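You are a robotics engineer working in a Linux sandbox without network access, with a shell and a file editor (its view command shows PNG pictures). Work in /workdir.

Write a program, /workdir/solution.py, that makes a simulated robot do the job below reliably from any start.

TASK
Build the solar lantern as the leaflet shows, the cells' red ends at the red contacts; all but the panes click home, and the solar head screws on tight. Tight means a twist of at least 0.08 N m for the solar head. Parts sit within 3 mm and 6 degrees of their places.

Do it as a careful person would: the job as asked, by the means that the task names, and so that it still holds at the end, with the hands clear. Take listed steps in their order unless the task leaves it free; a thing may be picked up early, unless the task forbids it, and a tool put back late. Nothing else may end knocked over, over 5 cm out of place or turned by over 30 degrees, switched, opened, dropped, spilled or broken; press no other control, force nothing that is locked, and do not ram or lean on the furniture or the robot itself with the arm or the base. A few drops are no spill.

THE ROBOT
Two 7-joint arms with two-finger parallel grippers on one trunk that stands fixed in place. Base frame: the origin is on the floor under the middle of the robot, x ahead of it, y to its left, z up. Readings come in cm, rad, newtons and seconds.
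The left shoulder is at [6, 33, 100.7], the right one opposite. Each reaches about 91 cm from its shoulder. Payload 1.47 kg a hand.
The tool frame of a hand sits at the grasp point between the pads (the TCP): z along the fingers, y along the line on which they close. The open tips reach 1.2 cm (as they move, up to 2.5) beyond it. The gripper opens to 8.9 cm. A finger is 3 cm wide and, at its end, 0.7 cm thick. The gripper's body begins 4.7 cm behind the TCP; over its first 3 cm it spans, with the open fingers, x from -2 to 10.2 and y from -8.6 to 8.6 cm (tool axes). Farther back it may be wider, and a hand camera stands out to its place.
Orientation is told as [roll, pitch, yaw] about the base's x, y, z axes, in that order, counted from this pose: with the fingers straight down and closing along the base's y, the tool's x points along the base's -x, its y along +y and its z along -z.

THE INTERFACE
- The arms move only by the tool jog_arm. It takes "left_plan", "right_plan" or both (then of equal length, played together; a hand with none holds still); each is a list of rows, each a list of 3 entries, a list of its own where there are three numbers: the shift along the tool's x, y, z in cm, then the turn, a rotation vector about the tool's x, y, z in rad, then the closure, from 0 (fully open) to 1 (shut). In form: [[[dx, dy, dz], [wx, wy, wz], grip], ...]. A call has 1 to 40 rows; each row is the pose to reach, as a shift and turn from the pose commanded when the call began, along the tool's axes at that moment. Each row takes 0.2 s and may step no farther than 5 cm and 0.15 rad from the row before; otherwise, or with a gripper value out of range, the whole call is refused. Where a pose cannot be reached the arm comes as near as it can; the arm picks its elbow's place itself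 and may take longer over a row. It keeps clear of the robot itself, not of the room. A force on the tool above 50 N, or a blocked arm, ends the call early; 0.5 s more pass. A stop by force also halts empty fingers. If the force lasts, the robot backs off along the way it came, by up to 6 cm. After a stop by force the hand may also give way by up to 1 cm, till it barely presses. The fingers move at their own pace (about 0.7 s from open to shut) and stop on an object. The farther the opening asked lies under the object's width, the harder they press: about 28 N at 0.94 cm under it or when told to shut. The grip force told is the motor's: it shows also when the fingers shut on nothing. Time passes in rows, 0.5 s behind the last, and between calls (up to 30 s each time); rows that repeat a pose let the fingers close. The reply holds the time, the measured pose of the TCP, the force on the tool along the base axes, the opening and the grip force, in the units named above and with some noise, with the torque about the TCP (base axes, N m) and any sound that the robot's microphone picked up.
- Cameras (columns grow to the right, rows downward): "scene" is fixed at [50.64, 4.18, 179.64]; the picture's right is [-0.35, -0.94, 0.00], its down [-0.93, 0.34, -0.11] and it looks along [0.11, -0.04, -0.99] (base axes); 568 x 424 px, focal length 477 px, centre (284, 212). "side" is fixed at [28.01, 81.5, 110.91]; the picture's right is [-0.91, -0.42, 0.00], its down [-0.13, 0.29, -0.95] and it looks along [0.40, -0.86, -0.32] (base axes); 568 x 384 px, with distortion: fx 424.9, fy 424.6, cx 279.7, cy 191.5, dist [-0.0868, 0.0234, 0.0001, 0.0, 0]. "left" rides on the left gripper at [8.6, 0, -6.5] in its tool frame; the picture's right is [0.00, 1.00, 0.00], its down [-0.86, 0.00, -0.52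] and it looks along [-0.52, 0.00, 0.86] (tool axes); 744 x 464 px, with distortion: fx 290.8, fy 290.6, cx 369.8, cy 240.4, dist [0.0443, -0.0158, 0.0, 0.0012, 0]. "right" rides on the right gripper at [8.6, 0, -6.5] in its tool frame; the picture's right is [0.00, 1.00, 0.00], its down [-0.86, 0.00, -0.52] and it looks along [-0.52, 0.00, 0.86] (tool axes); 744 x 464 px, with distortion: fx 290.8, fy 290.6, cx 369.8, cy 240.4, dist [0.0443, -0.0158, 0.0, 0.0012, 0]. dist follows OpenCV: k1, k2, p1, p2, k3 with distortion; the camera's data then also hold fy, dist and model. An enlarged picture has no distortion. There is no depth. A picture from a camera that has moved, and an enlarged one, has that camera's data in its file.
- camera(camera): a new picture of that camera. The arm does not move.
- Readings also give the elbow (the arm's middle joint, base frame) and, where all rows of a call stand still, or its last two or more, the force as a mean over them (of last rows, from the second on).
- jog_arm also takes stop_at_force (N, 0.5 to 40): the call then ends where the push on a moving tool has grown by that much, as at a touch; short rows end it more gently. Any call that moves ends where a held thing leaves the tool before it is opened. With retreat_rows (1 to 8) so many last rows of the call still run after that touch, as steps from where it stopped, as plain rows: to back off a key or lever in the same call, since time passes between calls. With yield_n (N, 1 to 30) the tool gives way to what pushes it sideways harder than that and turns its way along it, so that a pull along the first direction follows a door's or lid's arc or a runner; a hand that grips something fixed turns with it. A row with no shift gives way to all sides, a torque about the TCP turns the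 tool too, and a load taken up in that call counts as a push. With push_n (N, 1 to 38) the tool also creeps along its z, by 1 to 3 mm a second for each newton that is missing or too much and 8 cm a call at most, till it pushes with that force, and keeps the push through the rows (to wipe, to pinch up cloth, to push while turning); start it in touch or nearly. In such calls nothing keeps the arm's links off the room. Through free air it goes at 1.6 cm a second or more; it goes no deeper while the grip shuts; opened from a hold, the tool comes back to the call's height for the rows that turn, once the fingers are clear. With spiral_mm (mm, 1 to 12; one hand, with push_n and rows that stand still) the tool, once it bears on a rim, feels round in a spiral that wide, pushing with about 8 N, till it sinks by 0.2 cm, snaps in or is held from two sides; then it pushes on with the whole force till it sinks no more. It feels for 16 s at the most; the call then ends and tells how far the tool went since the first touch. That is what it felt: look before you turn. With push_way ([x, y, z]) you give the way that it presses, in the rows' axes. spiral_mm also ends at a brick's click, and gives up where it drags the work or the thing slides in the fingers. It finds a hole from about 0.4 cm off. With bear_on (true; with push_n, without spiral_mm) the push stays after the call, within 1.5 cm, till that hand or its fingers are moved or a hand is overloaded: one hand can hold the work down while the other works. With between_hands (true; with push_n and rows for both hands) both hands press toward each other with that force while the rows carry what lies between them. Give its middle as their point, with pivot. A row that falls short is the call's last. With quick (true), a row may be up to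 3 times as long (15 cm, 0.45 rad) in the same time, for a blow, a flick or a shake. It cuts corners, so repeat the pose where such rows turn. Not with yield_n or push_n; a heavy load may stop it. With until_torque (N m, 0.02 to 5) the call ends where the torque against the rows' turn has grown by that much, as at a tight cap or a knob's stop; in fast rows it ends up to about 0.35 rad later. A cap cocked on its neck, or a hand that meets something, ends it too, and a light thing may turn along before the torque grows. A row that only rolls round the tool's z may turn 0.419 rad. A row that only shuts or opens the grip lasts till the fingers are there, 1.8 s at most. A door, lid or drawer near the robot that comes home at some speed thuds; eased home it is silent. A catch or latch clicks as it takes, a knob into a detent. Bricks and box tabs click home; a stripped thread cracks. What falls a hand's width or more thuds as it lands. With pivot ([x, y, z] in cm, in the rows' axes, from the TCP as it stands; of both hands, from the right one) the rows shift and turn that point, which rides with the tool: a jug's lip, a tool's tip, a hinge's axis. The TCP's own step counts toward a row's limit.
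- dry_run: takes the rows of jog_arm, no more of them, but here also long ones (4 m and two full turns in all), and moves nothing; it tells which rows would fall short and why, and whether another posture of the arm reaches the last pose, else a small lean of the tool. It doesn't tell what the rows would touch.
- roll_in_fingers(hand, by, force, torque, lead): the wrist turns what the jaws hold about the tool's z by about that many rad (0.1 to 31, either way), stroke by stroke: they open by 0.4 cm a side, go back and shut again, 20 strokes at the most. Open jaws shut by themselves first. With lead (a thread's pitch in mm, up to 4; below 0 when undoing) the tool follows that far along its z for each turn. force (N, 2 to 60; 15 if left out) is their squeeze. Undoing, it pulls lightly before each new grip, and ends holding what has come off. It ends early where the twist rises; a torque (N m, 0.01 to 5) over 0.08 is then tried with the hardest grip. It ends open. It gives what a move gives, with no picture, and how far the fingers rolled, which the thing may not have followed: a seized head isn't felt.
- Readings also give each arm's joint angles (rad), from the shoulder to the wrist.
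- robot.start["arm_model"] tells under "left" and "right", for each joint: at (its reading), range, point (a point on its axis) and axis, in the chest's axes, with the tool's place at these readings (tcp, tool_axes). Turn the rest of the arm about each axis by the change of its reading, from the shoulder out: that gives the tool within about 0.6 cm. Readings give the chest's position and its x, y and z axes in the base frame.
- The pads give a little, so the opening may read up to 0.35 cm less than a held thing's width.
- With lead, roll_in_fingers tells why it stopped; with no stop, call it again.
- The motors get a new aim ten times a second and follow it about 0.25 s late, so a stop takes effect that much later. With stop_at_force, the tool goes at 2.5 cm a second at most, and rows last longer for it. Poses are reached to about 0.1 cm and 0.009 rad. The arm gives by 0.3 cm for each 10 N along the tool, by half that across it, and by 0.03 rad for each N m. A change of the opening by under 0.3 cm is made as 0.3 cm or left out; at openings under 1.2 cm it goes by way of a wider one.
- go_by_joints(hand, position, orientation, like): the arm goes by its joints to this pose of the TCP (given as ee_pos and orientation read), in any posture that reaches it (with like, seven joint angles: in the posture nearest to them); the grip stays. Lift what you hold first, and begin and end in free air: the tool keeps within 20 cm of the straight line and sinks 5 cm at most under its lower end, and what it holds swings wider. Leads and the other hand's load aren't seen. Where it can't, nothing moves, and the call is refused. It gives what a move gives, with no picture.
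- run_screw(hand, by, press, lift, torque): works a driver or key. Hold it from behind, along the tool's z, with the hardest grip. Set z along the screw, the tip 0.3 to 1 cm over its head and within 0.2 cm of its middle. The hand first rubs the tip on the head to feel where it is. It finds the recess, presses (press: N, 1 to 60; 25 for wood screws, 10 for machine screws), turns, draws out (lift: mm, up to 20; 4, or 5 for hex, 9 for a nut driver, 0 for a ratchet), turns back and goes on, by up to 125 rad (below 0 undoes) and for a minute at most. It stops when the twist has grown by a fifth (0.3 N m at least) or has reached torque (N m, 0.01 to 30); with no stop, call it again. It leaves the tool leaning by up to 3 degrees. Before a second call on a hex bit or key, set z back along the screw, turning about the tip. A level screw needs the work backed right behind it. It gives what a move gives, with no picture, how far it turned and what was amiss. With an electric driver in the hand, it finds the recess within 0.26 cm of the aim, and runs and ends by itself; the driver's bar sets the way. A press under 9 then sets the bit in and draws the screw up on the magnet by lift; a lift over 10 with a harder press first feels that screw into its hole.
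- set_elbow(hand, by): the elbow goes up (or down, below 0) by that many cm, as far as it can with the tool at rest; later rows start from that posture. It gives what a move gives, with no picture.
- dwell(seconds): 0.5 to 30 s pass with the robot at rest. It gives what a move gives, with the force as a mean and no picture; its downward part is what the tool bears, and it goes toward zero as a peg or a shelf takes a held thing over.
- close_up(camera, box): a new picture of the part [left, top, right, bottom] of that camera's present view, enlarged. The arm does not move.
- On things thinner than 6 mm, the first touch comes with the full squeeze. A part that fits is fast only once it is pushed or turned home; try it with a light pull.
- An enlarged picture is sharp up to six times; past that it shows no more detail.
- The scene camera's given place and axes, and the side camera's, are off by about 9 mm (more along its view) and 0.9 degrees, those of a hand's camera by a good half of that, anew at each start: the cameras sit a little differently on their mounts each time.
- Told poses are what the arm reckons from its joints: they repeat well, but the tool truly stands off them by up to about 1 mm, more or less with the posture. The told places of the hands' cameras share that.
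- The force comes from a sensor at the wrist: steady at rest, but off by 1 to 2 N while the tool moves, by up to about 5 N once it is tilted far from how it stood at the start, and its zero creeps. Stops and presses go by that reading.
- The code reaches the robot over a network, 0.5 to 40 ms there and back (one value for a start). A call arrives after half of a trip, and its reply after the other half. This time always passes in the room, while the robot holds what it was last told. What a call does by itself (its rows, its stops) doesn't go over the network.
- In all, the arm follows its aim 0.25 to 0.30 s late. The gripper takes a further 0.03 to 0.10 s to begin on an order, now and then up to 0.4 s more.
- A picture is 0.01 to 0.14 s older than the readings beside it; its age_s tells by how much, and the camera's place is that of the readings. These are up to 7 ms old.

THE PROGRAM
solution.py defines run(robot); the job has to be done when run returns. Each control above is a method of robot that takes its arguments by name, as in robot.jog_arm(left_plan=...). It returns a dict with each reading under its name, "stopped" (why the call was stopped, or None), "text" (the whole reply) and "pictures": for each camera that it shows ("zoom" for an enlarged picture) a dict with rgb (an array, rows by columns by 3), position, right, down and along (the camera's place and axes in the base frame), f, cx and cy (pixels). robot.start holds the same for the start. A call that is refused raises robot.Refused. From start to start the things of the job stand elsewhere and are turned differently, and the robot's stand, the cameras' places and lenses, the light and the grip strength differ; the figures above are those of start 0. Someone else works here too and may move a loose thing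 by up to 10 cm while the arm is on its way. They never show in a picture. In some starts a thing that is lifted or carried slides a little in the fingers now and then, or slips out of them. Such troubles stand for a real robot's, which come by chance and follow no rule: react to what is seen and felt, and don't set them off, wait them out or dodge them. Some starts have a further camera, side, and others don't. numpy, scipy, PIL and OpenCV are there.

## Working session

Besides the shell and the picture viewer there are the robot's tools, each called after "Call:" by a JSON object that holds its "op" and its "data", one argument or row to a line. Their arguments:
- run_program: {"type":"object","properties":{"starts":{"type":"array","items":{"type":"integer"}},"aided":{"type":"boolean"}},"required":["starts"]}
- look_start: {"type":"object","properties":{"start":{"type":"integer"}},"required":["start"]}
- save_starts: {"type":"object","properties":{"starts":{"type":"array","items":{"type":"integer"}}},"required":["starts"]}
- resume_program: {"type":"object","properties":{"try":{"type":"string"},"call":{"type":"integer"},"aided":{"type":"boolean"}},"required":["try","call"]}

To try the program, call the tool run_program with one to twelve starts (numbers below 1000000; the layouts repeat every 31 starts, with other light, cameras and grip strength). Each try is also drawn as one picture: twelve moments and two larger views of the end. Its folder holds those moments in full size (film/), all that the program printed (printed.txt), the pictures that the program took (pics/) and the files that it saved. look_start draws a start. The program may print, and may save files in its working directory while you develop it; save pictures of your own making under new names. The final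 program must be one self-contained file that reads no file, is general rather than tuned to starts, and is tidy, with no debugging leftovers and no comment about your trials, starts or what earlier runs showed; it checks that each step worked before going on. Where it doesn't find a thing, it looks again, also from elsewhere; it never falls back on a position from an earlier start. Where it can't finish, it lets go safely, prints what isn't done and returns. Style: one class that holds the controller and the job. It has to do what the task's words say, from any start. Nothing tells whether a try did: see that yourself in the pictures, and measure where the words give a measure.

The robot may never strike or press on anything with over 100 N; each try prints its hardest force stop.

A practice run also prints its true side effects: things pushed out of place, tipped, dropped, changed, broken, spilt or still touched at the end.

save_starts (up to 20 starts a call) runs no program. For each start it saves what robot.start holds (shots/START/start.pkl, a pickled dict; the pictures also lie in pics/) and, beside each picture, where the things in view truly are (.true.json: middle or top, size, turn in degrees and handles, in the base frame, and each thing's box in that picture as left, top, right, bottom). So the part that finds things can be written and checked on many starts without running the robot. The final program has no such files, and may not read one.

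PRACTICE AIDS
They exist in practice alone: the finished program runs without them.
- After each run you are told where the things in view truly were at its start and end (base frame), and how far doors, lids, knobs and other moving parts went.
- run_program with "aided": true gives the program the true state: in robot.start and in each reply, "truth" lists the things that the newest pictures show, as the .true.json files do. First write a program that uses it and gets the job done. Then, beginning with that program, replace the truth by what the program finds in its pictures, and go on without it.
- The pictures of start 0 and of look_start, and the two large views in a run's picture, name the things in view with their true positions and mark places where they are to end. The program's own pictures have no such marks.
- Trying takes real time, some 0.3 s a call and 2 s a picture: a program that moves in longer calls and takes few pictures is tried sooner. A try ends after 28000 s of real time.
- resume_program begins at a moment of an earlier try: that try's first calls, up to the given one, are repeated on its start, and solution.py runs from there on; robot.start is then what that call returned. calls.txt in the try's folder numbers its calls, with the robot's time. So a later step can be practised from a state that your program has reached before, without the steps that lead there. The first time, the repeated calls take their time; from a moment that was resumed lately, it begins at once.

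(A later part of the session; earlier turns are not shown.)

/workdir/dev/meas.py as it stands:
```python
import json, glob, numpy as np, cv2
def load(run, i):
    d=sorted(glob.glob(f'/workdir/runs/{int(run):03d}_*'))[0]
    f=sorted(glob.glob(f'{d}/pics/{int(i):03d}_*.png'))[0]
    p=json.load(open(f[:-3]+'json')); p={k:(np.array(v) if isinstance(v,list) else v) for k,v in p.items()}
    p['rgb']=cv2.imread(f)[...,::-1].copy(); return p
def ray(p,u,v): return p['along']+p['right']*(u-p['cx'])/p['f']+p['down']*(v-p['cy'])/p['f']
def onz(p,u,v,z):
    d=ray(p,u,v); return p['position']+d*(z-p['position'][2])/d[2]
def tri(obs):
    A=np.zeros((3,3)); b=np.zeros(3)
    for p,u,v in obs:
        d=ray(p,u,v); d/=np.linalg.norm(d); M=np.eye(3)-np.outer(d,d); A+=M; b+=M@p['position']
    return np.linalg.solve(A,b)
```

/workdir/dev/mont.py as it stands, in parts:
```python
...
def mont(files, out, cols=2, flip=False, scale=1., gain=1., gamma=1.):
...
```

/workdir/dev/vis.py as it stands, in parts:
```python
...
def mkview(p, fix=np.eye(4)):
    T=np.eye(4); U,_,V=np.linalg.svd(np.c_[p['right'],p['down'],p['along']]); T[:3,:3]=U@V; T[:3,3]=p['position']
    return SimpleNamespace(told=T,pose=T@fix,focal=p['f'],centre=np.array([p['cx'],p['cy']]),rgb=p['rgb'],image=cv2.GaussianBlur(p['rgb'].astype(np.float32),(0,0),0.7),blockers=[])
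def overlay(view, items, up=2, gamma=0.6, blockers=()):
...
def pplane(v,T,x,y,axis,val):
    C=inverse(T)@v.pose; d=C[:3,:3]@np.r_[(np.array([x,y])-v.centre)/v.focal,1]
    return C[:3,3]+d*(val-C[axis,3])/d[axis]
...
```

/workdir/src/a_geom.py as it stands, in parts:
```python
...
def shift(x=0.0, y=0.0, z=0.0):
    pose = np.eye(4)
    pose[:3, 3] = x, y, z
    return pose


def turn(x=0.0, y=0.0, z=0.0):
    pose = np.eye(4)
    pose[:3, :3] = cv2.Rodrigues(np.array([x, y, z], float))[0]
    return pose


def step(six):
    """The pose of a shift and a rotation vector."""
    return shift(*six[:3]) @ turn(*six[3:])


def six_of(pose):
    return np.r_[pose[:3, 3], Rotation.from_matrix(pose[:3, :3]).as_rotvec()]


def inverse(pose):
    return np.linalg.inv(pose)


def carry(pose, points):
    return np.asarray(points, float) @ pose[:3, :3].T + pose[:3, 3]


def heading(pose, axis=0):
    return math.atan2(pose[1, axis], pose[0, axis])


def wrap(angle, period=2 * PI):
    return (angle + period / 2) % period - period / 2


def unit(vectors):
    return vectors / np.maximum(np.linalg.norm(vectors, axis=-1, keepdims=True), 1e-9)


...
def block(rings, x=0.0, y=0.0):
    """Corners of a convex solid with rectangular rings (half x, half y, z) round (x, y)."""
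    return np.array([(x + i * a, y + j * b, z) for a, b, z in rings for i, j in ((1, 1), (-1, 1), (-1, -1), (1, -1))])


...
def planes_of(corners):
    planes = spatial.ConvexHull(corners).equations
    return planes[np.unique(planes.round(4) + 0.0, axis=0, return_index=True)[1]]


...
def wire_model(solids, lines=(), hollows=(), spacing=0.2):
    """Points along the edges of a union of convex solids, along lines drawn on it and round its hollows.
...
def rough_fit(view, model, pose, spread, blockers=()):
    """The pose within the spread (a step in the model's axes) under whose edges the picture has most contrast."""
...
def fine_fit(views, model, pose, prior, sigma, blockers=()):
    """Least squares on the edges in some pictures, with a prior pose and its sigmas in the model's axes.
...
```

View /workdir/view/m.png

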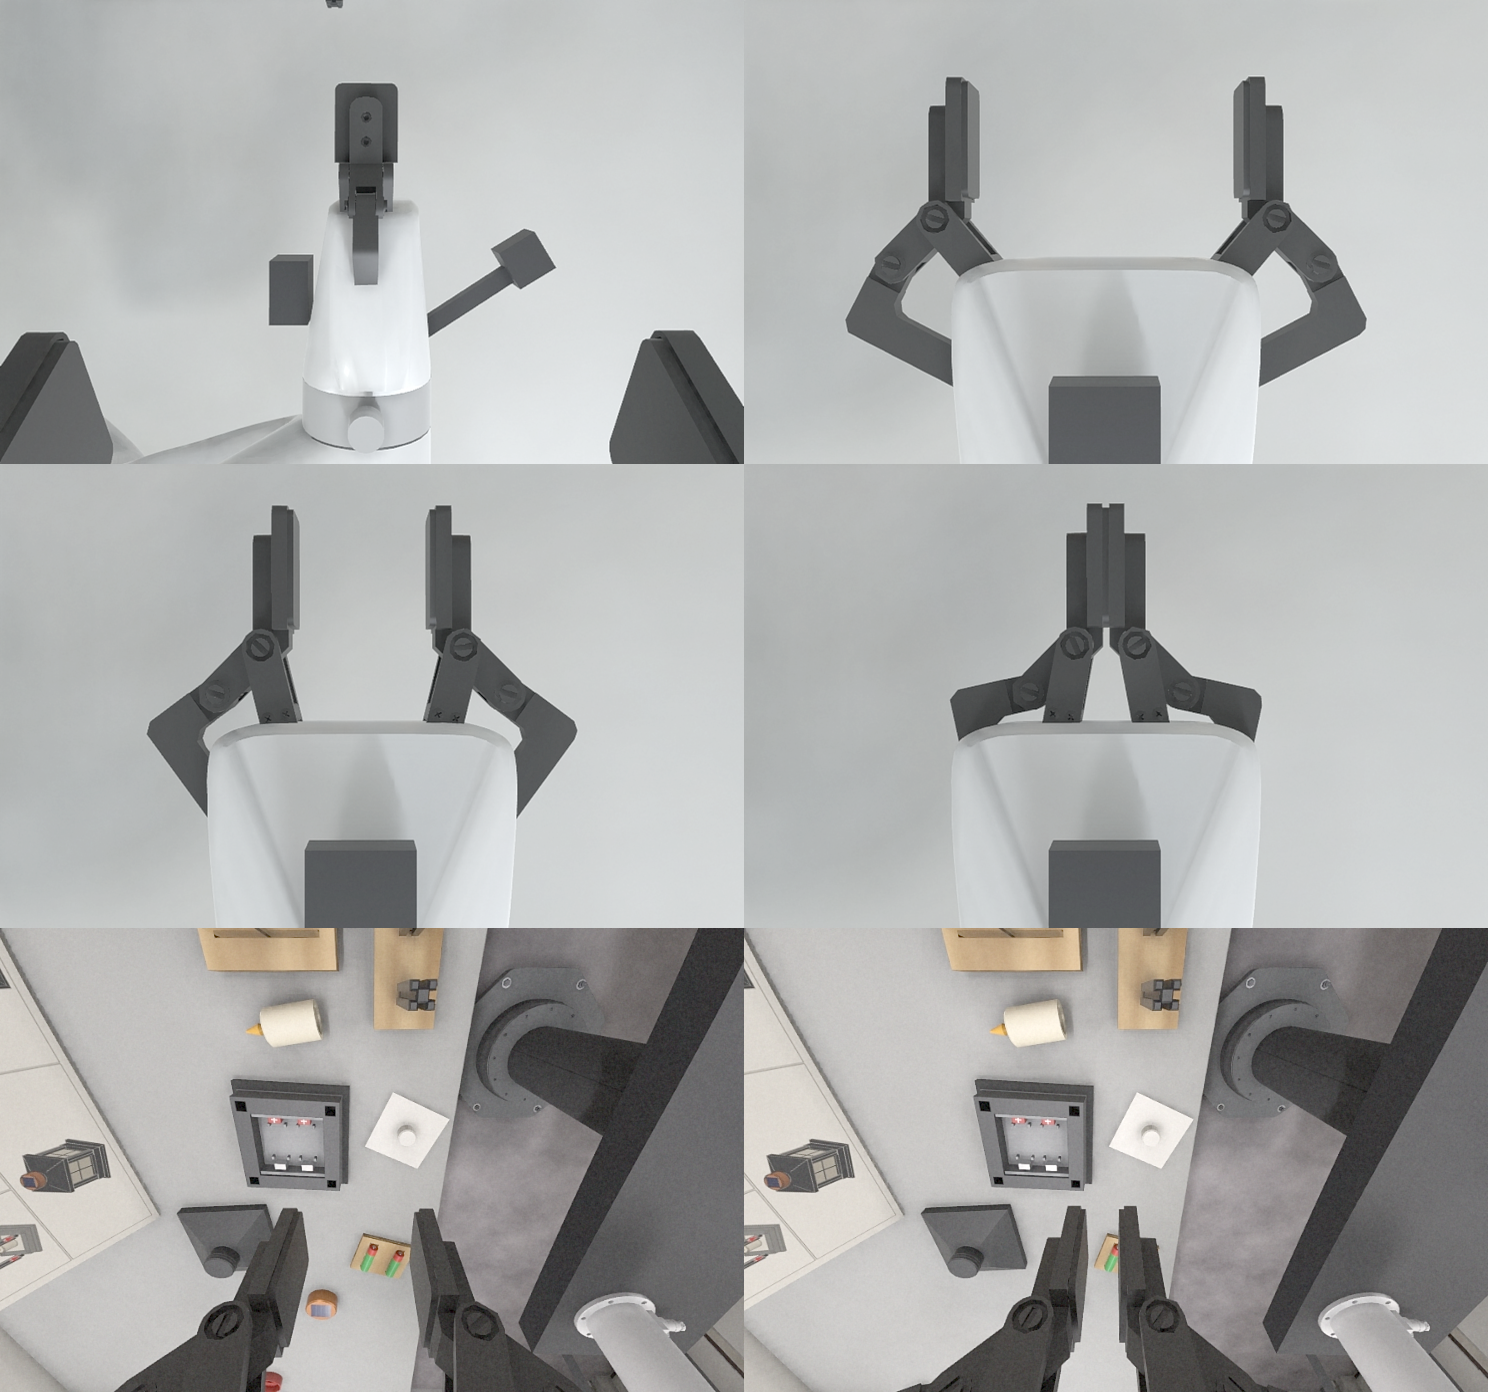

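```bash
cd /workdir/dev; cat >> vis.py <<'E'
_a=0.5434
MOUNT=np.eye(4); MOUNT[:3,:3]=np.array([[0,1,0],[-np.cos(_a),0,-np.sin(_a)],[-np.sin(_a),0,np.cos(_a)]]).T; MOUNT[:3,3]=8.64,0,-6.5
def undist(p):
    if 'dist' not in p: return p
    K=np.array([[p['f'],0,p['cx']],[0,p['fy'],p['cy']],[0,0,1]]); K2=K.copy(); K2[1,1]=p['f']
    q=dict(p); q['rgb']=cv2.undistort(p['rgb'],K,np.array(p['dist']),None,K2); return q
FIX8={'right':step([0.4631,0.0354,-0.2959,0.0026,0.0012,-0.0028]),'left':step([0.1685,-0.1362,0.8025,-0.0014,0.0063,0.002])}
E
cat > mfing.py <<'E'
from vis import *
L=pickle.load(open('/workdir/runs/006_start8/log.pkl','rb'))
G=[l for l in L if l['tag']=='grip']
for k in (1,3,6):
    v=mkview(G[k]['pic'],FIX8['left']); T=mkview(G[k]['own']).told@inverse(MOUNT)
    if k==1:
        for n,(x,y,X) in dict(tipout=(202,77,-1.5),tipin=(221,77,-1.5),padfar=(236,90,1.5),platebot=(202,200,-1.5),rib=(185,106,-.8),ribb=(185,200,-.8),screw=(190,217,-1.2),elbow=(102,322,-.6),elb2=(120,279,-.6),bodyl=(208,310,-2),bodyt=(300,257,-2),box1=(305,377,-3),box2=(305,386,-5.4),box3=(416,386,-5.4),tipR=(521,77,-1.5)).items(): print(n,pplane(v,T,x,y,0,X))
v=mkview(G[0]['pic'],FIX8['left']); T=shift(50.05,-8.13,100.03)@turn(z=PI)@np.diag([-1.,1,-1,1])
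print(inverse(T)@v.pose)
for n,(x,y,Y) in dict(padl=(335,90,-5),padr=(398,90,-5),tip=(366,83,-5),padb=(335,162,-5),ribl=(350,110,-5.7),ribr=(382,110,-5.7),ribt=(366,96,-5.7),box1=(269,260,-1.6),box2=(269,325,-1.6),cam1=(555,267,-1.2),cam2=(530,230,-1.2),cam3=(492,254,-1.2),cam4=(521,288,-1.2),body1=(327,205,0),body2=(417,205,0),b3=(303,385,0),b4=(431,385,0),conn=(366,432,-6)).items(): print(n,pplane(v,T,x,y,1,Y))
E
python3 mfing.py
```

```text
tipout [-1.5    5.261  1.294]
tipin [-1.5    4.648  1.294]
padfar [1.5   4.553 1.272]
platebot [-1.5    5.267 -2.68 ]
rib [-0.8    5.937  0.44 ]
ribb [-0.8    5.941 -2.661]
screw [-1.2    5.708 -3.226]
elbow [-0.6    8.738 -6.705]
elb2 [-0.6    8.138 -5.277]
bodyl [-2.   5.  -6.2]
bodyt [-2.     2.066 -4.512]
box1 [-3.     1.846 -8.198]
box2 [-5.4    1.693 -8.113]
box3 [-5.4   -1.486 -8.117]
tipR [-1.5   -5.053  1.294]
[[  1.      0.002   0.005   0.167]
 [ -0.005   0.001   1.    -35.338]
 [  0.002  -1.      0.001  -3.771]
 [  0.      0.      0.      1.   ]]
padl [-1.623 -5.     0.883]
padr [ 1.575 -5.     0.891]
tip [-0.05  -5.     1.242]
padb [-1.617 -5.    -2.77 ]
ribl [-0.836 -5.7   -0.214]
ribr [ 0.75 -5.7  -0.21]
ribt [-0.044 -5.7    0.482]
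box1 [-5.527 -1.6   -8.19 ]
box2 [ -5.52   -1.6   -11.853]
cam1 [10.747 -1.2   -8.628]
cam2 [ 9.313 -1.2   -6.514]
cam3 [ 7.139 -1.2   -7.888]
cam4 [ 8.802 -1.2   -9.83 ]
body1 [-2.379  0.    -5.147]
body2 [ 2.941  0.    -5.14 ]
b3 [ -3.778   0.    -15.778]
b4 [  3.785   0.    -15.779]
conn [ -0.016  -6.    -16.044]
```

```bash
cd /workdir/dev; cat > mfing.py <<'E'
from vis import *
L=pickle.load(open('/workdir/runs/006_start8/log.pkl','rb'))
G=[l for l in L if l['tag']=='grip']
par=dict(tip=1.25,px=1.6,y0=0.14,y1=0.72,ln=4.0,dx=1.5,dy=0.0,dz=0.1,rx=0.8,ry=1.4,rz=0.8,c=0.25)
def fing(w,tip,px,y0,y1,ln,dx,dy,dz,rx,ry,rz,c):
    t=tip-4.204+math.sqrt(5.5**2-(w/2-0.9)**2); S=[]
    for s in (1,-1):
        S+=[block([(px,(y1-y0)/2,t-ln),(px,(y1-y0)/2,t-c),(px-c,(y1-y0)/2,t)],0,s*(w/2+(y0+y1)/2)),
            block([(dx,(y0-dy)/2+.01,t-ln+dz),(dx,(y0-dy)/2+.01,t-dz-c),(dx-c,(y0-dy)/2+.01,t-dz)],0,s*(w/2+(y0+dy)/2)),
            block([(rx,(ry-y1)/2+.01,t-ln),(rx,(ry-y1)/2+.01,t-rz-.5),(rx-.4,(ry-y1)/2+.01,t-rz)],0,s*(w/2+(ry+y1)/2))]
    return wire_model(S,spacing=0.1)
if __name__=='__main__':
    V=[mkview(undist(g['own']),FIX8['right']) for g in G[1:6]]; W=[g['rep']['right_grip_width'] for g in G[1:6]]
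    out=[]
    for v,w in zip(V,W):
        T0=v.told@inverse(MOUNT); M=fing(w,**par)
        T=rough_fit(v,M,T0,[.1,.1,.1,.005,.005,.005]); T,s=fine_fit([v],M,T,T0,[1,1,1,.1,.1,.1]); print(w,six_of(inverse(T0)@T),s)
        out.append(overlay(v,[(M,T0)],up=4)[1000:])
    cv2.imwrite('/workdir/view/m.png',np.vstack([out[0][100:,300:1500],out[3][:,900:2100]]))
E
python3 mfing.py
```

```text
8.87 [ 0.101 -0.027 -0.108 -0.009 -0.015 -0.01 ] 0.6456996148908858
6.21 [ 0.055  0.005 -0.029  0.004 -0.003  0.005] 0.6547619047619048
4.41 [ 0.068  0.007 -0.055  0.002 -0.009  0.004] 0.7069988137603797
2.67 [ 0.139  0.006 -0.123  0.003 -0.012  0.002] 0.6500638569604087
1.28 [ 0.091  0.003 -0.053 -0.004 -0.004 -0.002] 0.6597510373443983
```

View /workdir/view/m.png

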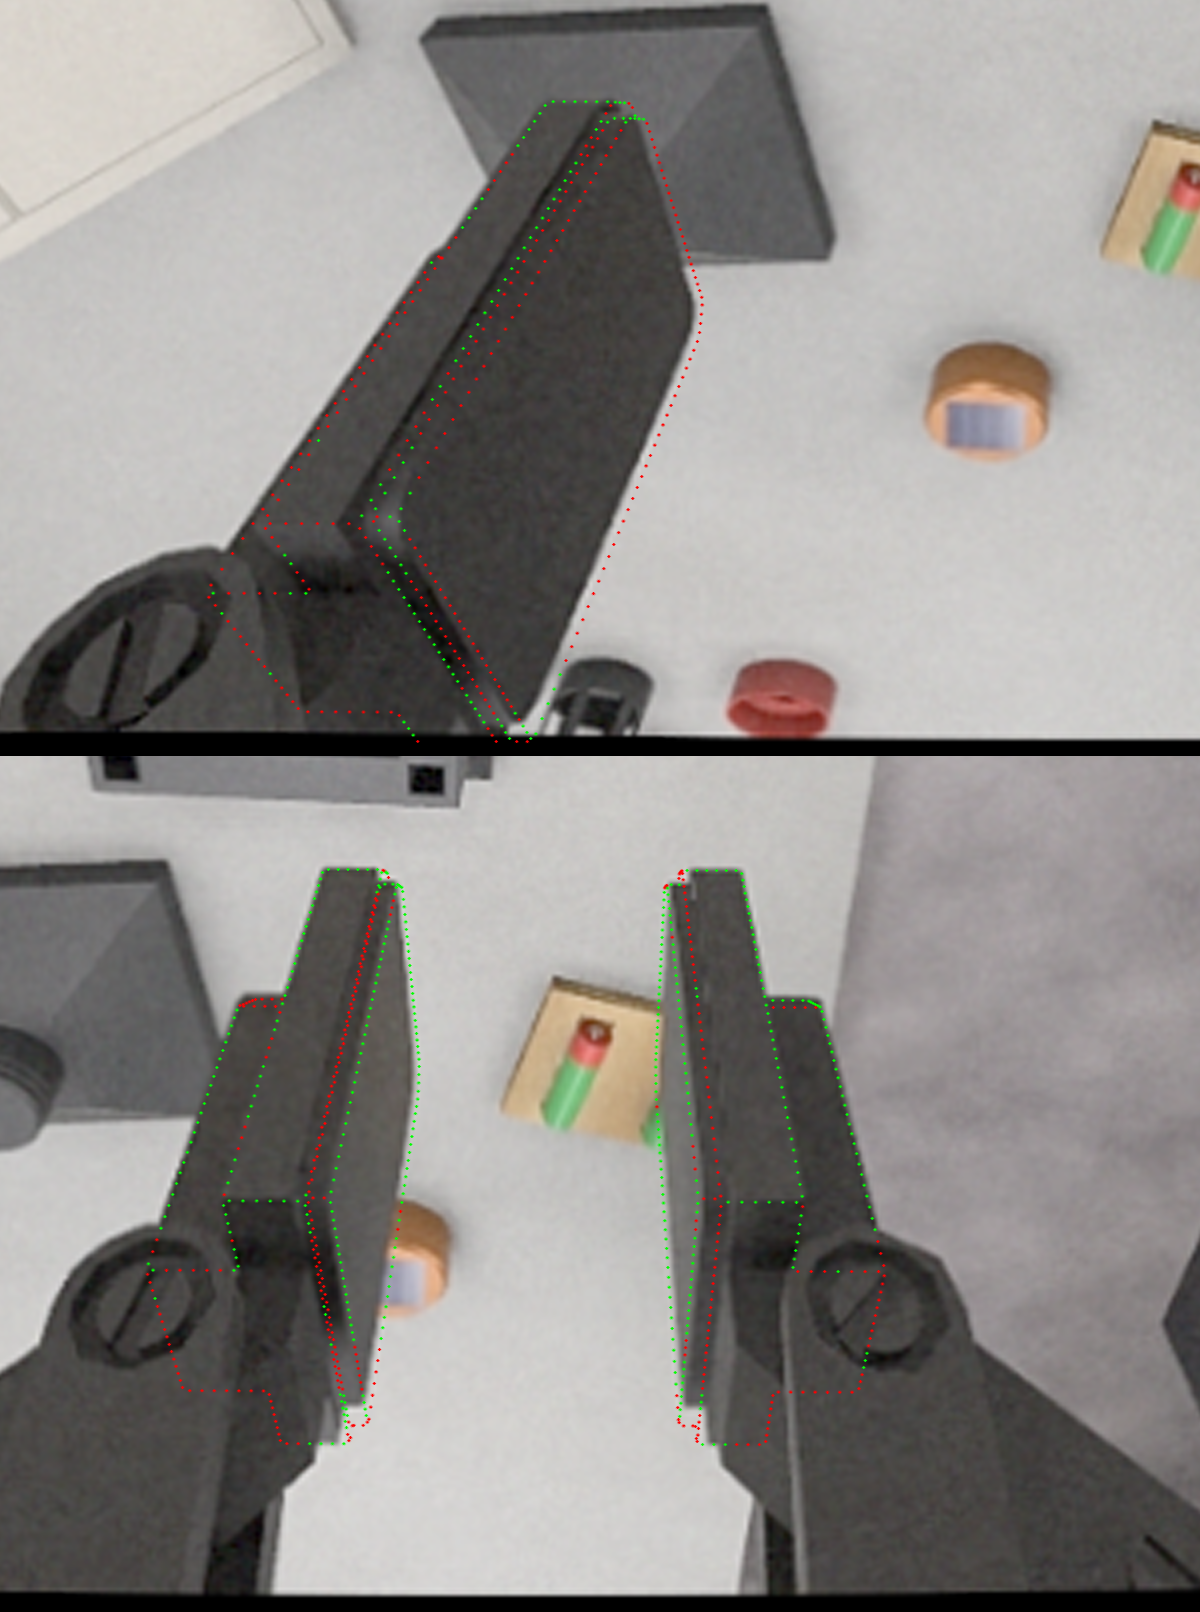

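```bash
cd /workdir; cat > src/b_robot.py <<'E'


# ------------------------------------------------------------------ the hand

HANDS = ('left', 'right')
OTHER = {'left': 'right', 'right': 'left'}
DOWN = np.diag([-1.0, 1.0, -1.0, 1.0])
MOUNT = shift(8.64, 0, -6.5) @ turn(y=-0.5434) @ turn(z=PI / 2)
WIDEST = 8.88


def tip_depth(opening):
    """How far the finger tips reach beyond the TCP."""
    return math.sqrt(5.5 ** 2 - (opening / 2 - 0.9) ** 2) - 2.955


def finger_solids(opening, margin=0.0):
    tip, inner = tip_depth(opening), opening / 2
    solids = []
    for side in (1, -1):
        solids += [box(1.6 + margin, 0.36 + margin / 2, tip - 4.0, tip + margin, 0, side * (inner + 0.36 + margin / 2)),
                   box(0.8 + margin, 0.35 + margin, tip - 4.0, tip - 0.8 + margin, 0, side * (inner + 1.05)),
                   box(1.5 + margin, 1.5 + margin, tip - 8.0, tip - 3.9 + margin, 0, side * (inner + 1.5))]
    return solids
E
cat > src/c_control.py <<'E'


class Failed(Exception):
    """A step did not work."""


class LanternBuilder:
    """The controller of the two arms and the job."""

    def __init__(self, robot):
        self.robot = robot
        self.reply = robot.start
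        self.closure = dict.fromkeys(HANDS, 0.0)
        self.mount_error = dict.fromkeys(HANDS, np.eye(4))
        self.reading_error = dict.fromkeys(HANDS, np.zeros(6))
        self.sounds = []

    # -------------------------------------------------------------- readings

    def call(self, control, **arguments):
        reply = getattr(self.robot, control)(**arguments)
        if 'clock' in reply:
            self.reply = reply
        self.sounds += [line for line in reply['text'].lower().splitlines() if 'click' in line or 'thud' in line]
        return reply

    def reading(self, hand, name):
        return np.array(self.reply[f'{hand}_{name}'], float)

    def told_tool(self, hand):
        pose = shift(*self.reading(hand, 'ee_pos'))
        pose[:3, :3] = Rotation.from_euler('xyz', self.reading(hand, 'orientation')).as_matrix()
        return pose @ DOWN

    def tool(self, hand):
        """The tool's pose, in agreement with where its camera was told to be in the last picture."""
        told, error = self.told_tool(hand), self.reading_error[hand]
        pose = turn(*error[3:]) @ told
        pose[:3, 3] = told[:3, 3] + error[:3]
        return pose

    def opening(self, hand):
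        return float(self.reading(hand, 'grip_width'))

    # -------------------------------------------------------------- kinematics

    def arm(self, hand, angles):
        """The tool's pose and the joints' points and axes at these joint angles."""
        model = self.robot.start['arm_model'][hand]
        rotation, origin = np.eye(3), np.array(self.robot.start['chest position'], float)
        points, axes = np.array(model['point']), unit(np.array(model['axis']))
        for k, change in enumerate(angles - np.array(model['at'])):
            joint = cv2.Rodrigues(axes[k] * change)[0]
            moved = rotation @ (points[k] - joint @ points[k])
            points[k], axes[k] = rotation @ points[k] + origin, rotation @ axes[k]
            rotation, origin = rotation @ joint, origin + moved
        pose = shift(*(rotation @ model['tcp'] + origin))
        pose[:3, :3] = rotation @ np.array(model['tool_axes']).T
        return pose, points, axes

    def posture(self, hand, pose):
        """Joint angles for the pose with the elbow straight up, or None where the arm would be near a limit."""
        model = self.robot.start['arm_model'][hand]
        wrist = carry(pose, [0, 0, -24.7]) - self.robot.start['chest position'] - model['point'][0]
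        if np.linalg.norm(wrist) > 73:
            return None
        angles = np.array([math.atan2(wrist[1], wrist[0]) * model['axis'][0][2], 0.3, 0, 1.7, 0, 1.0, 0])
        at, _, axes = self.arm(hand, angles)
        angles[6] = heading(inverse(at) @ pose) * (axes[6] @ at[:3, 2])
        free = [0, 1, 3, 4, 5, 6]
        for _ in range(25):
            at, points, axes = self.arm(hand, angles)
            error = np.r_[(pose[:3, 3] - at[:3, 3]) / 30, cv2.Rodrigues(pose[:3, :3] @ at[:3, :3].T)[0].ravel()]
            if np.abs(error).max() < 5e-4:
                angles[6] = wrap(angles[6])
                roomy = 0.62 < angles[3] < 2.9 and 0.3 < angles[5] < 2.7 and abs(angles[4]) < 2.0 and abs(angles[6]) < 2.9
                return angles if roomy else None
            jacobian = np.vstack([np.cross(axes, at[:3, 3] - points).T / 30, axes.T])[:, free]
            change = jacobian.T @ np.linalg.solve(jacobian @ jacobian.T + 1e-3 * np.eye(6), error)
            angles[free] += change * min(1.0, 0.5 / np.abs(change).max())
        return None

    # -------------------------------------------------------------- motion

    def jog(self, hand, steps, **options):
        """Plays steps (shift and rotation vector in the tool's axes) as rows; gives the reason of a stop, if any."""
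        rows = [[list(map(float, six[:3])), list(map(float, six[3:])), self.closure[hand]] for six in steps]
        return self.call('jog_arm', **{f'{hand}_plan': rows}, **options)['stopped']

    def follow(self, hand, poses, **options):
        """Goes through the poses, a row each."""
        for first in range(0, len(poses), 40):
            back = inverse(self.tool(hand))
            stopped = self.jog(hand, [six_of(back @ pose) for pose in poses[first:first + 40]], **options)
            if stopped:
                return stopped
        return None

    @staticmethod
    def line(start, goal, pace=4.0):
        """Poses along the straight way, pace cm apart at most, with a gentle start and end."""
        change = six_of(inverse(start) @ goal)
        count = math.ceil(max(np.linalg.norm(change[:3]) / pace, np.linalg.norm(change[3:]) / 0.12, 1e-6))
        shares = np.r_[np.arange(count) + 0.5, count] / count
        return [start @ step(change * share) for share in shares]

    def glide(self, hand, goal, pace=4.0, **options):
        return self.follow(hand, self.line(self.tool(hand), goal, pace), **options)

    def swing(self, hand, start, goal):
        """Poses along the straight way, turning as the joints allow."""
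        first, last = self.posture(hand, start), self.posture(hand, goal)
        first = self.reading(hand, 'joint angles') if first is None else first
        if last is None:
            raise Failed('a pose is out of reach')
        count = math.ceil(max(np.linalg.norm(goal[:3, 3] - start[:3, 3]) / 4.0, np.abs(last - first)[4:].max() / 0.125, 1))
        while True:
            poses = []
            for share in np.r_[np.arange(count) + 0.5, count] / count:
                pose = self.arm(hand, first + share * (last - first))[0]
                pose[:3, 3] = start[:3, 3] + share * (goal[:3, 3] - start[:3, 3])
                poses.append(pose)
            poses[-1] = goal
            if max(np.linalg.norm(six_of(inverse(a) @ b)[3:]) for a, b in zip(poses[:-1], poses[1:])) < 0.135:
                return poses
            count += 1 + count // 10

    def set_posture(self, hand, pose):
        """Goes to the pose by the joints, into the posture with the elbow up."""
        angles = self.posture(hand, pose)
        self.call('go_by_joints', hand=hand, position=pose[:3, 3].tolist(), like=angles.tolist(),
                  orientation=Rotation.from_matrix((pose @ DOWN)[:3, :3]).as_euler('xyz').tolist())

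    def fingers(self, hand, opening):
        self.closure[hand] = float(np.clip(1 - opening / WIDEST, 0, 1))
        self.jog(hand, [np.zeros(6)] * 2)

    # -------------------------------------------------------------- pictures

    def look(self, hand, points=None, margin=1.0):
        """A picture of the hand's camera, enlarged to the points with a margin in cm."""
        lens = self.robot.start['pictures'][hand]
        size = np.array(lens['rgb'].shape[1::-1], float)
        low, high = np.zeros(2), size
        if points is not None:
            local = carry(inverse(self.tool(hand) @ MOUNT @ self.mount_error[hand]), points)
            depth = np.maximum(local[:, 2:], 2.0)
            slopes = np.clip(np.vstack([(local[:, :2] - margin) / depth, (local[:, :2] + margin) / depth]), -1.3, 1.3)
            square = (slopes ** 2).sum(1, keepdims=True)
            pixels = slopes * (1 + lens['dist'][0] * square + lens['dist'][1] * square ** 2) * lens['f'] + (lens['cx'], lens['cy'])
            low, high = np.clip(pixels.min(0), 0, size), np.clip(pixels.max(0), 0, size)
            span = size * np.clip(((high - low) / size).max(), 1 / 6, 1)
            low = np.clip((low + high - span) / 2, 0, size - span)
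            high = low + span
        picture = self.call('close_up', camera=hand, box=[round(v) for v in (*low, *high)])['pictures']['zoom']
        told = shift(*picture['position'])
        told[:3, :3] = Rotation.from_matrix(np.c_[picture['right'], picture['down'], picture['along']]).as_matrix()
        tool, read = told @ inverse(MOUNT), self.told_tool(hand)
        self.reading_error[hand] = np.r_[tool[:3, 3] - read[:3, 3], six_of(tool @ inverse(read))[3:]]
        return SimpleNamespace(hand=hand, told=told, pose=told @ self.mount_error[hand], focal=picture['f'],
                               centre=np.array([picture['cx'], picture['cy']]),
                               image=cv2.GaussianBlur(picture['rgb'].astype(np.float32), (0, 0), 0.7),
                               blockers=[([planes_of(solid) for solid in finger_solids(self.opening(hand), 0.08)], tool)])
E
cat > dev/xlib.py <<'E'

import pickle
np.set_printoptions(precision=3, suppress=True, linewidth=200)
class X(LanternBuilder):
    def __init__(s, robot):
        super().__init__(robot); s.truth = robot.start.get('truth'); s.views = []; s.verbose = True
    def call(s, control, **a):
        r = super().call(control, **a)
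        if r.get('truth'): s.truth = r['truth']
        if control not in ('close_up', 'camera'):
            h = a.get('hand') or ('left' if 'left_plan' in a else 'right')
            known = ('clock', 'left_', 'right_', 'chest', 'left joints', 'right joints')
            extra = [l for l in r['text'].splitlines() if not l.startswith(known)]
            if s.verbose or extra: print(f"{r['clock']:.0f}", control[:4], h[0], np.array(r[h + '_ee_pos']), 'F', r[h + '_ft_force'], 'M', r[h + '_ft_torque'], 'w', r[h + '_grip_width'], r[h + '_grasp_force'], {k: v for k, v in a.items() if 'plan' not in k and k not in ('position', 'like', 'orientation', 'hand')} or '', extra or '')
        else: s.rgb = list(r['pictures'].values())[0]['rgb']
        return r
    def shot(s, tag, hand, pts=None, margin=1., **extra):
        v = s.look(hand, pts, margin)
        s.views.append(dict(tag=tag, hand=hand, told=v.told, pose=v.pose, focal=v.focal, centre=v.centre, rgb=s.rgb, opening=s.opening(hand), tools={h: s.tool(h) for h in HANDS}, truth=s.truth, **extra))
        return v
    def dump(s): pickle.dump(s.views, open('views.pkl', 'wb'))
    def true(s, name):
        return [shift(*t['centre'][:2], t['foot_top_z'][0]) @ turn(z=np.radians(t['yaw'])) for t in s.truth if t['name'] == name]
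    def go(s, hand, goal): return s.follow(hand, s.swing(hand, s.tool(hand), goal))
    def aim(s, P, dist, yaw, pitch=0., off=0.):
        R = turn(z=yaw) @ turn(y=pitch) @ DOWN; a = 0.5434 - off
        return shift(*(np.array(P) - R[:3, :3] @ (np.array([-math.sin(a), 0, math.cos(a)]) * dist + MOUNT[:3, 3]))) @ R
def down(x, y, z, yaw=PI): return shift(x, y, z) @ turn(z=yaw) @ DOWN
FIX8 = {'right': step([0.4631, 0.0354, -0.2959, 0.0026, 0.0012, -0.0028]), 'left': step([0.1685, -0.1362, 0.8025, -0.0014, 0.0063, 0.002])}
E
cat > dev/e5.py <<'E'
def run(robot):
    s = X(robot); s.mount_error = dict(FIX8)
    try: job(s)
    finally: s.dump()
def job(s):
    N = ['lantern base','battery cover','electric candle','lantern roof','solar head','corner post','rechargeable cell','lantern pane']
    T = {n: s.true(n) for n in N}
    s.set_posture('left', down(45, 28, 105)); s.set_posture('right', down(45, -28, 105))
    def views(hand, tag, P, r, d, yaws):
        for yaw in yaws:
            g = s.aim(P, d, yaw, 0, 0.1)
            if s.posture(hand, g) is None: print('skip', tag, yaw); continue
            s.go(hand, g); s.shot(tag, hand, [P], r)
    s.verbose = False
    c = lambda n, dz: np.mean([t[:3, 3] for t in T[n]], 0) + [0, 0, dz]
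    views('right', 'rack', c('lantern pane', 4), 11, 30, (PI / 2, PI * .8, -PI / 2))
    views('right', 'holder', c('corner post', 5), 11, 30, (-PI / 2, PI, PI / 2))
    views('right', 'candle', c('electric candle', 1.7), 4, 30, (PI / 2, PI * .8, -PI / 2))
    s.go('right', down(45, -28, 105))
    views('left', 'cover', c('battery cover', 1), 5.5, 26, (PI / 2, PI, -PI / 2))
    views('left', 'cells', c('rechargeable cell', .5), 6, 24, (-PI / 2, PI, PI / 2))
    views('left', 'head', c('solar head', 1), 3.5, 24, (PI / 2, PI, -PI / 2))
    views('left', 'roof', c('lantern roof', 2), 9, 28, (-PI / 2, -PI / 4, PI / 2, PI / 4))
    s.verbose = True
    def spy(hand, P, r, tag, el=0., d=30):
        side = 1 if hand == 'left' else -1
        s.go(hand, s.aim(P, d, -side * PI / 2, -PI / 2 + 0.5434 + el)); s.shot(tag, hand, [P], r)
    def take(hand, G, w, lift):
        s.fingers(hand, w); s.go(hand, shift(z=max(100 - G[2, 3], 0)) @ G); s.glide(hand, shift(z=3) @ G); s.glide(hand, G, 1); s.fingers(hand, 0); s.fingers(hand, 0)
        s.glide(hand, shift(z=3) @ G, 1); s.glide(hand, shift(z=lift) @ G)
    def back(hand, G, w, lift):
        s.go(hand, shift(z=lift) @ G); s.glide(hand, shift(z=2.5) @ G); s.glide(hand, G, .5, stop_at_force=5); s.fingers(hand, w); s.glide(hand, shift(z=lift) @ G)
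    s.go('left', down(45, 28, 108))
    p = T['corner post'][0]; G = down(*p[:2, 3], 86.7, heading(p) - PI / 2)
    take('right', G, 3, 16); s.shot('post_own', 'right', carry(s.tool('right'), [[0, 0, -1], [0, 0, 12]]))
    H = down(46, -10, 112); s.go('right', H)
    spy('left', [46, -10, 106], 7, 'post_side'); spy('left', [46, -10, 101], 2, 'post_tip', -0.3, 24)
    s.go('left', down(45, 28, 108)); back('right', G, 3, 16)
    p = T['lantern pane'][0]; G = down(*p[:2, 3], 84.2, heading(p) + PI)
    take('right', G, 2, 16); s.shot('pane_own', 'right', carry(s.tool('right'), [[4, 0, -1], [-4, 0, 10], [4, 0, 10]]))
    s.go('right', H); spy('left', [46, -10, 107], 6, 'pane_side'); s.go('left', down(45, 28, 108)); back('right', G, 2, 16)
    s.go('right', down(45, -28, 108))
    for n, z, w, r in (('lantern roof', 80.0 - 1.6 + 2.3, 7, 8), ('solar head', 76.6, 7.5, 4), ('battery cover', 76.95, 4.5, 5)):
        p = T[n][0]; G = down(*p[:2, 3], z, PI)
        s.fingers('left', w); take('left', G, w, 15); s.shot(n + '_own', 'left', carry(s.tool('left'), [[0, 0, 3]]), r)
        s.go('left', shift(48, 10, 108) @ turn(x=-0.7) @ turn(z=PI) @ DOWN); P = carry(s.tool('left'), [0, 0, 3])
        spy('right', P, r, n + '_under', -0.3, 28); s.go('left', down(48, 10, 108)); spy('right', [48, 10, 105], r, n + '_side', 0, 28)
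        s.go('right', down(45, -28, 108)); back('left', G, w, 15)
E
cat > mk.sh <<'E'
#!/bin/bash
cd /workdir; cat src/[a-y]_*.py dev/xlib.py "$@" > solution.py; python3 -m py_compile solution.py
E
chmod +x mk.sh; ./mk.sh dev/e5.py
```

```text
(no output)
```

Call:
{"op": "run_program", "data": {
  "starts": [8],
  "aided": true
}}

```text
start 8: the program ran to its end; ended at 247 s after 153 calls; force stops 0; side effects: none; picture: runs/007_start8/film.png
truly, at the start (base frame, cm): lantern base middle [58.5, -1.7, 75.8], turned -93.0 degrees; lantern pane middle [58.1, -20.7, 79.6], turned 1.0 degrees; lantern pane middle [58.2, -25.1, 79.6], turned 1.0 degrees; lantern pane middle [58.2, -29.5, 79.6], turned 1.0 degrees; lantern pane middle [58.3, -33.9, 79.6], turned 1.0 degrees; rechargeable cell middle [45.5, 19.6, 75.2], turned -107.0 degrees; rechargeable cell middle [49.5, 18.4, 75.2], turned -107.0 degrees; battery cover middle [45.2, -2.2, 74.9], turned 65.0 degrees; electric candle middle [58.1, -13.8, 75.7], turned 9.0 degrees; corner post middle [46.5, -16.5, 80.6], turned -89.0 degrees; corner post middle [46.6, -21.3, 80.6], turned -89.0 degrees; corner post middle [46.6, -26.1, 80.6], turned -89.0 degrees; corner post middle [46.7, -30.9, 80.6], turned -89.0 degrees; lantern roof middle [69.7, 15.3, 77.0], turned 94.0 degrees; solar head middle [57.7, 30.2, 75.1], turned 175.0 degrees; post holder middle [46.6, -23.7, 75.1], turned -89.0 degrees
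truly, at the end (base frame, cm): lantern base middle [58.5, -1.7, 75.8], turned -93.0 degrees; lantern pane middle [58.0, -20.2, 79.6], turned 1.0 degrees; lantern pane middle [58.2, -25.1, 79.6], turned 1.0 degrees; lantern pane middle [58.2, -29.5, 79.6], turned 1.0 degrees; lantern pane middle [58.3, -33.9, 79.6], turned 1.0 degrees; rechargeable cell middle [45.5, 19.6, 75.2], turned -107.0 degrees; rechargeable cell middle [49.5, 18.4, 75.2], turned -107.0 degrees; battery cover middle [45.2, -2.2, 74.9], turned 64.0 degrees; electric candle middle [58.1, -13.8, 75.7], turned 9.0 degrees; corner post middle [46.5, -16.4, 80.6], turned -89.0 degrees; corner post middle [46.6, -21.3, 80.6], turned -89.0 degrees; corner post middle [46.6, -26.1, 80.6], turned -89.0 degrees; corner post middle [46.7, -30.9, 80.6], turned -89.0 degrees; lantern roof middle [69.6, 15.2, 77.0], turned 93.0 degrees; solar head middle [57.8, 30.1, 75.1], turned 175.0 degrees; post holder middle [46.6, -23.7, 75.1], turned -89.0 degrees
93 108.22] F [0.3, 0.6, -0.9] M [-0.11, 0.02, -0.02] w 5.37 27.4  
196 jog_ r [ 47.93 -10.31 104.21] F [1.0, 4.9, -0.7] M [-0.05, 0.01, 0.11] w 2.0 0.0  
198 jog_ l [ 47.97  10.04 108.01] F [0.0, 0.0, -0.4] M [-0.01, -0.02, 0.01] w 5.37 28.4  
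200 jog_ r [ 47.89  -7.88 108.99] F [0.7, 4.1, -1.1] M [-0.16, 0.04, 0.08] w 2.0 0.0  
204 jog_ r [ 45.02 -28.05 107.94] F [-0.6, 1.2, 0.8] M [-0.18, -0.08, 0.0] w 2.0 0.0  
206 jog_ l [57.66 30.08 91.62] F [-0.6, -0.5, -0.3] M [0.07, -0.08, 0.01] w 5.37 27.0  
208 jog_ l [57.51 30.16 79.2 ] F [0.0, -0.3, 0.1] M [0.04, 0.01, 0.01] w 5.37 27.9  
210 jog_ l [57.64 30.1  76.74] F [-0.3, -0.3, 1.3] M [0.02, 0.03, 0.01] w 5.37 27.6 {'stop_at_force': 5} 
211 jog_ l [57.62 30.11 76.72] F [0.1, -0.1, 0.0] M [0.01, 0.02, 0.01] w 7.48 0.1  
212 jog_ l [57.62 30.21 91.6 ] F [0.0, 0.0, -0.4] M [0.0, 0.02, 0.01] w 7.48 0.0  
214 jog_ l [57.63 30.2  91.63] F [-0.2, -0.1, 0.0] M [0.02, -0.03, 0.01] w 4.47 0.0  
214 jog_ l [57.64 30.2  91.63] F [-0.2, 0.0, 0.0] M [0.01, -0.02, 0.0] w 4.47 0.0  
217 jog_ l [ 45.19  -2.3  100.08] F [0.0, -0.1, 0.1] M [0.02, 0.01, 0.0] w 4.47 0.1  
219 jog_ l [45.17 -2.25 80.1 ] F [0.0, 0.0, 0.0] M [-0.01, -0.01, 0.01] w 4.47 0.1  
221 jog_ l [45.12 -2.17 77.06] F [0.1, 0.0, 0.0] M [0.01, 0.02, 0.01] w 4.47 0.0  
222 jog_ l [45.12 -2.17 77.05] F [0.1, 0.0, 0.0] M [0.01, 0.01, 0.01] w 2.2 27.7  
223 jog_ l [45.12 -2.17 77.05] F [0.1, 0.1, 0.1] M [-0.01, 0.02, 0.01] w 2.2 27.5  
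224 jog_ l [45.09 -2.33 80.06] F [0.0, -0.2, -0.3] M [0.02, 0.01, 0.0] w 2.2 28.1  
226 jog_ l [45.12 -2.22 91.99] F [0.2, -0.1, -0.7] M [0.02, 0.03, -0.01] w 2.2 28.4  
228 jog_ l [ 47.98  10.02 108.08] F [0.1, 0.6, -1.1] M [-0.15, 0.02, 0.0] w 2.2 27.7  
232 jog_ r [ 47.93 -10.29 104.1 ] F [0.7, 5.4, -0.9] M [-0.04, 0.01, 0.09] w 2.0 0.1  
234 jog_ l [ 47.95   9.97 108.08] F [0.2, 0.0, -0.1] M [0.01, 0.02, 0.01] w 2.2 28.2  
235 jog_ r [ 47.89  -7.9  108.93] F [0.5, 4.5, -0.6] M [-0.24, 0.02, 0.05] w 2.0 0.1  
239 jog_ r [ 44.85 -27.98 107.96] F [-0.5, 1.1, 0.6] M [-0.17, -0.07, 0.0] w 2.0 0.0  
241 jog_ l [45.06 -2.34 92.19] F [0.0, -0.3, -0.1] M [0.05, 0.01, 0.0] w 2.2 28.0  
243 jog_ l [45.1  -2.19 79.48] F [0.0, 0.0, 0.1] M [0.01, 0.0, 0.01] w 2.2 28.0  
244 jog_ l [45.19 -2.2  77.08] F [-0.1, -0.3, 0.4] M [-0.02, -0.05, 0.01] w 2.2 28.0 {'stop_at_force': 5} 
246 jog_ l [45.19 -2.21 77.  ] F [0.0, 0.2, 0.1] M [-0.04, 0.0, 0.01] w 4.44 0.0  
248 jog_ l [45.14 -2.2  92.07] F [0.0, 0.1, -0.1] M [-0.01, 0.0, 0.01] w 4.44 0.0
```

```bash
cd /workdir; cat >> dev/vis.py <<'E'
def views(run):
    d=sorted(glob.glob(f'/workdir/runs/{int(run):03d}_*'))[0]; out=[]
    for v in pickle.load(open(d+'/views.pkl','rb')):
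        v=SimpleNamespace(**v); v.image=cv2.GaussianBlur(v.rgb.astype(np.float32),(0,0),0.7)
        v.blockers=[([planes_of(s) for s in finger_solids(v.opening,0.08)],v.told@inverse(MOUNT))]; out.append(v)
    return out
def true(v,name): return [shift(*t['centre'][:2], t['foot_top_z'][0]) @ turn(z=np.radians(t['yaw'])) for t in v.truth if t['name'] == name]
import mont
E
cat > /tmp/a.py <<'E'
import sys; sys.path.insert(0,'/workdir/dev')
from vis import *
V=views(7); print([(i,v.tag) for i,v in enumerate(V)])
g=lambda t:[v for v in V if v.tag==t][0].rgb[...,::-1]
mont.mont([g(t) for t in ('post_own','post_side','post_tip','pane_own','pane_side','lantern roof_own')],'/workdir/view/m.png',gamma=0.6)
mont.mont([g(t) for t in ('lantern roof_under','lantern roof_side','solar head_own','solar head_under','battery cover_own','battery cover_under')],'/workdir/view/m2.png',gamma=0.6)
E
python3 /tmp/a.py; grep -v "jog_ . .*w 8.8" runs/007_start8/printed.txt | sed -n '1,12p;40,56p' | cut -c1-200
```

```text
[(0, 'rack'), (1, 'rack'), (2, 'rack'), (3, 'holder'), (4, 'holder'), (5, 'holder'), (6, 'candle'), (7, 'candle'), (8, 'candle'), (9, 'cover'), (10, 'cover'), (11, 'cover'), (12, 'cells'), (13, 'cells'), (14, 'cells'), (15, 'head'), (16, 'head'), (17, 'head'), (18, 'roof'), (19, 'roof'), (20, 'roof'), (21, 'roof'), (22, 'post_own'), (23, 'post_side'), (24, 'post_tip'), (25, 'pane_own'), (26, 'pane_side'), (27, 'lantern roof_own'), (28, 'lantern roof_under'), (29, 'lantern roof_side'), (30, 'solar head_own'), (31, 'solar head_under'), (32, 'solar head_side'), (33, 'battery cover_own'), (34, 'battery cover_under'), (35, 'battery cover_side')]
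4 go_b l [ 45.    28.   105.01] F [0.1, 0.0, 0.0] M [0.0, 0.02, 0.01] w 8.87 0.1  
7 go_b r [ 44.98 -27.96 105.  ] F [0.2, 0.7, 0.7] M [-0.1, 0.02, 0.0] w 8.87 0.0  
84 jog_ r [ 44.87 -27.81 105.02] F [-0.1, 1.1, 0.5] M [-0.16, -0.02, 0.0] w 2.96 0.1  
85 jog_ r [ 46.39 -16.47  99.96] F [-0.5, 0.6, 0.5] M [-0.08, -0.07, 0.0] w 2.96 0.0  
87 jog_ r [ 46.43 -16.46  89.63] F [-0.5, 1.0, 0.3] M [-0.15, -0.08, 0.01] w 2.96 0.1  
88 jog_ r [ 46.42 -16.47  86.73] F [-0.6, 0.9, 0.9] M [-0.13, -0.1, 0.01] w 2.96 0.1  
89 jog_ r [ 46.42 -16.48  86.73] F [-0.4, 0.6, 1.1] M [-0.08, -0.06, 0.0] w 1.59 27.6  
90 jog_ r [ 46.42 -16.49  86.73] F [-0.5, 0.6, 1.1] M [-0.08, -0.07, 0.0] w 1.59 27.2  
92 jog_ r [ 46.48 -16.37  89.64] F [0.1, 1.2, 0.3] M [-0.17, 0.01, 0.01] w 1.59 27.7  
93 jog_ r [ 46.37 -16.43 102.64] F [0.1, 0.8, 0.0] M [-0.12, 0.01, 0.01] w 1.59 27.9  
94 jog_ r [ 45.96  -9.97 111.96] F [-0.3, 0.9, -0.4] M [-0.13, -0.04, 0.0] w 1.59 27.8  
106 jog_ r [ 46.47 -16.47 102.64] F [-0.4, 1.2, 0.4] M [-0.18, -0.06, 0.0] w 1.59 27.6  
155 jog_ l [69.61 15.38 95.69] F [0.2, 0.3, -1.2] M [-0.04, 0.03, 0.0] w 4.0 28.1  
158 jog_ l [ 47.99   9.91 108.13] F [0.4, 0.6, -1.8] M [-0.13, 0.05, -0.03] w 4.0 28.4  
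162 jog_ r [ 47.92 -10.28 104.12] F [0.9, 5.4, -0.4] M [-0.11, 0.02, 0.12] w 2.0 0.2  
164 jog_ l [ 47.92   9.98 108.17] F [0.0, -0.1, -0.9] M [0.01, 0.01, 0.0] w 4.0 28.0  
165 jog_ r [ 47.97  -7.85 109.03] F [0.6, 4.3, -0.7] M [-0.22, 0.04, 0.08] w 2.0 0.0  
169 jog_ r [ 44.89 -28.05 107.89] F [-0.5, 1.1, 0.3] M [-0.17, -0.06, 0.0] w 2.0 0.1  
171 jog_ l [69.68 15.14 95.78] F [-0.1, -0.2, -0.7] M [0.02, -0.03, 0.0] w 4.0 27.8  
173 jog_ l [69.59 15.28 83.35] F [0.0, -0.2, -0.7] M [0.02, -0.02, 0.01] w 4.0 27.9  
175 jog_ l [69.62 15.22 80.9 ] F [0.4, -0.1, 0.5] M [0.03, -0.02, 0.03] w 4.0 27.7 {'stop_at_force': 5} 
176 jog_ l [69.62 15.21 80.8 ] F [0.1, -0.3, -0.1] M [0.05, 0.01, 0.01] w 6.99 0.0  
178 jog_ l [69.6  15.32 95.84] F [0.4, 0.1, -0.5] M [0.0, 0.06, 0.0] w 6.99 0.0  
179 jog_ l [69.6  15.31 95.79] F [-0.1, 0.0, -0.2] M [0.0, -0.02, 0.0] w 7.48 0.0  
180 jog_ l [69.6  15.31 95.8 ] F [-0.1, 0.0, -0.2] M [0.0, -0.02, 0.0] w 7.48 0.0  
182 jog_ l [ 57.67  30.16 100.06] F [-0.2, -0.2, -0.2] M [0.03, -0.03, 0.0] w 7.48 0.1  
183 jog_ l [57.65 30.18 79.67] F [0.5, -0.4, -0.2] M [0.06, 0.07, 0.02] w 7.48 0.0  
185 jog_ l [57.59 30.21 76.73] F [-0.1, -0.1, -0.2] M [0.02, -0.01, 0.02] w 7.48 0.0  
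186 jog_ l [57.6  30.2  76.74] F [-0.2, 0.0, -0.1] M [0.0, -0.01, 0.01] w 5.37 27.8  
```

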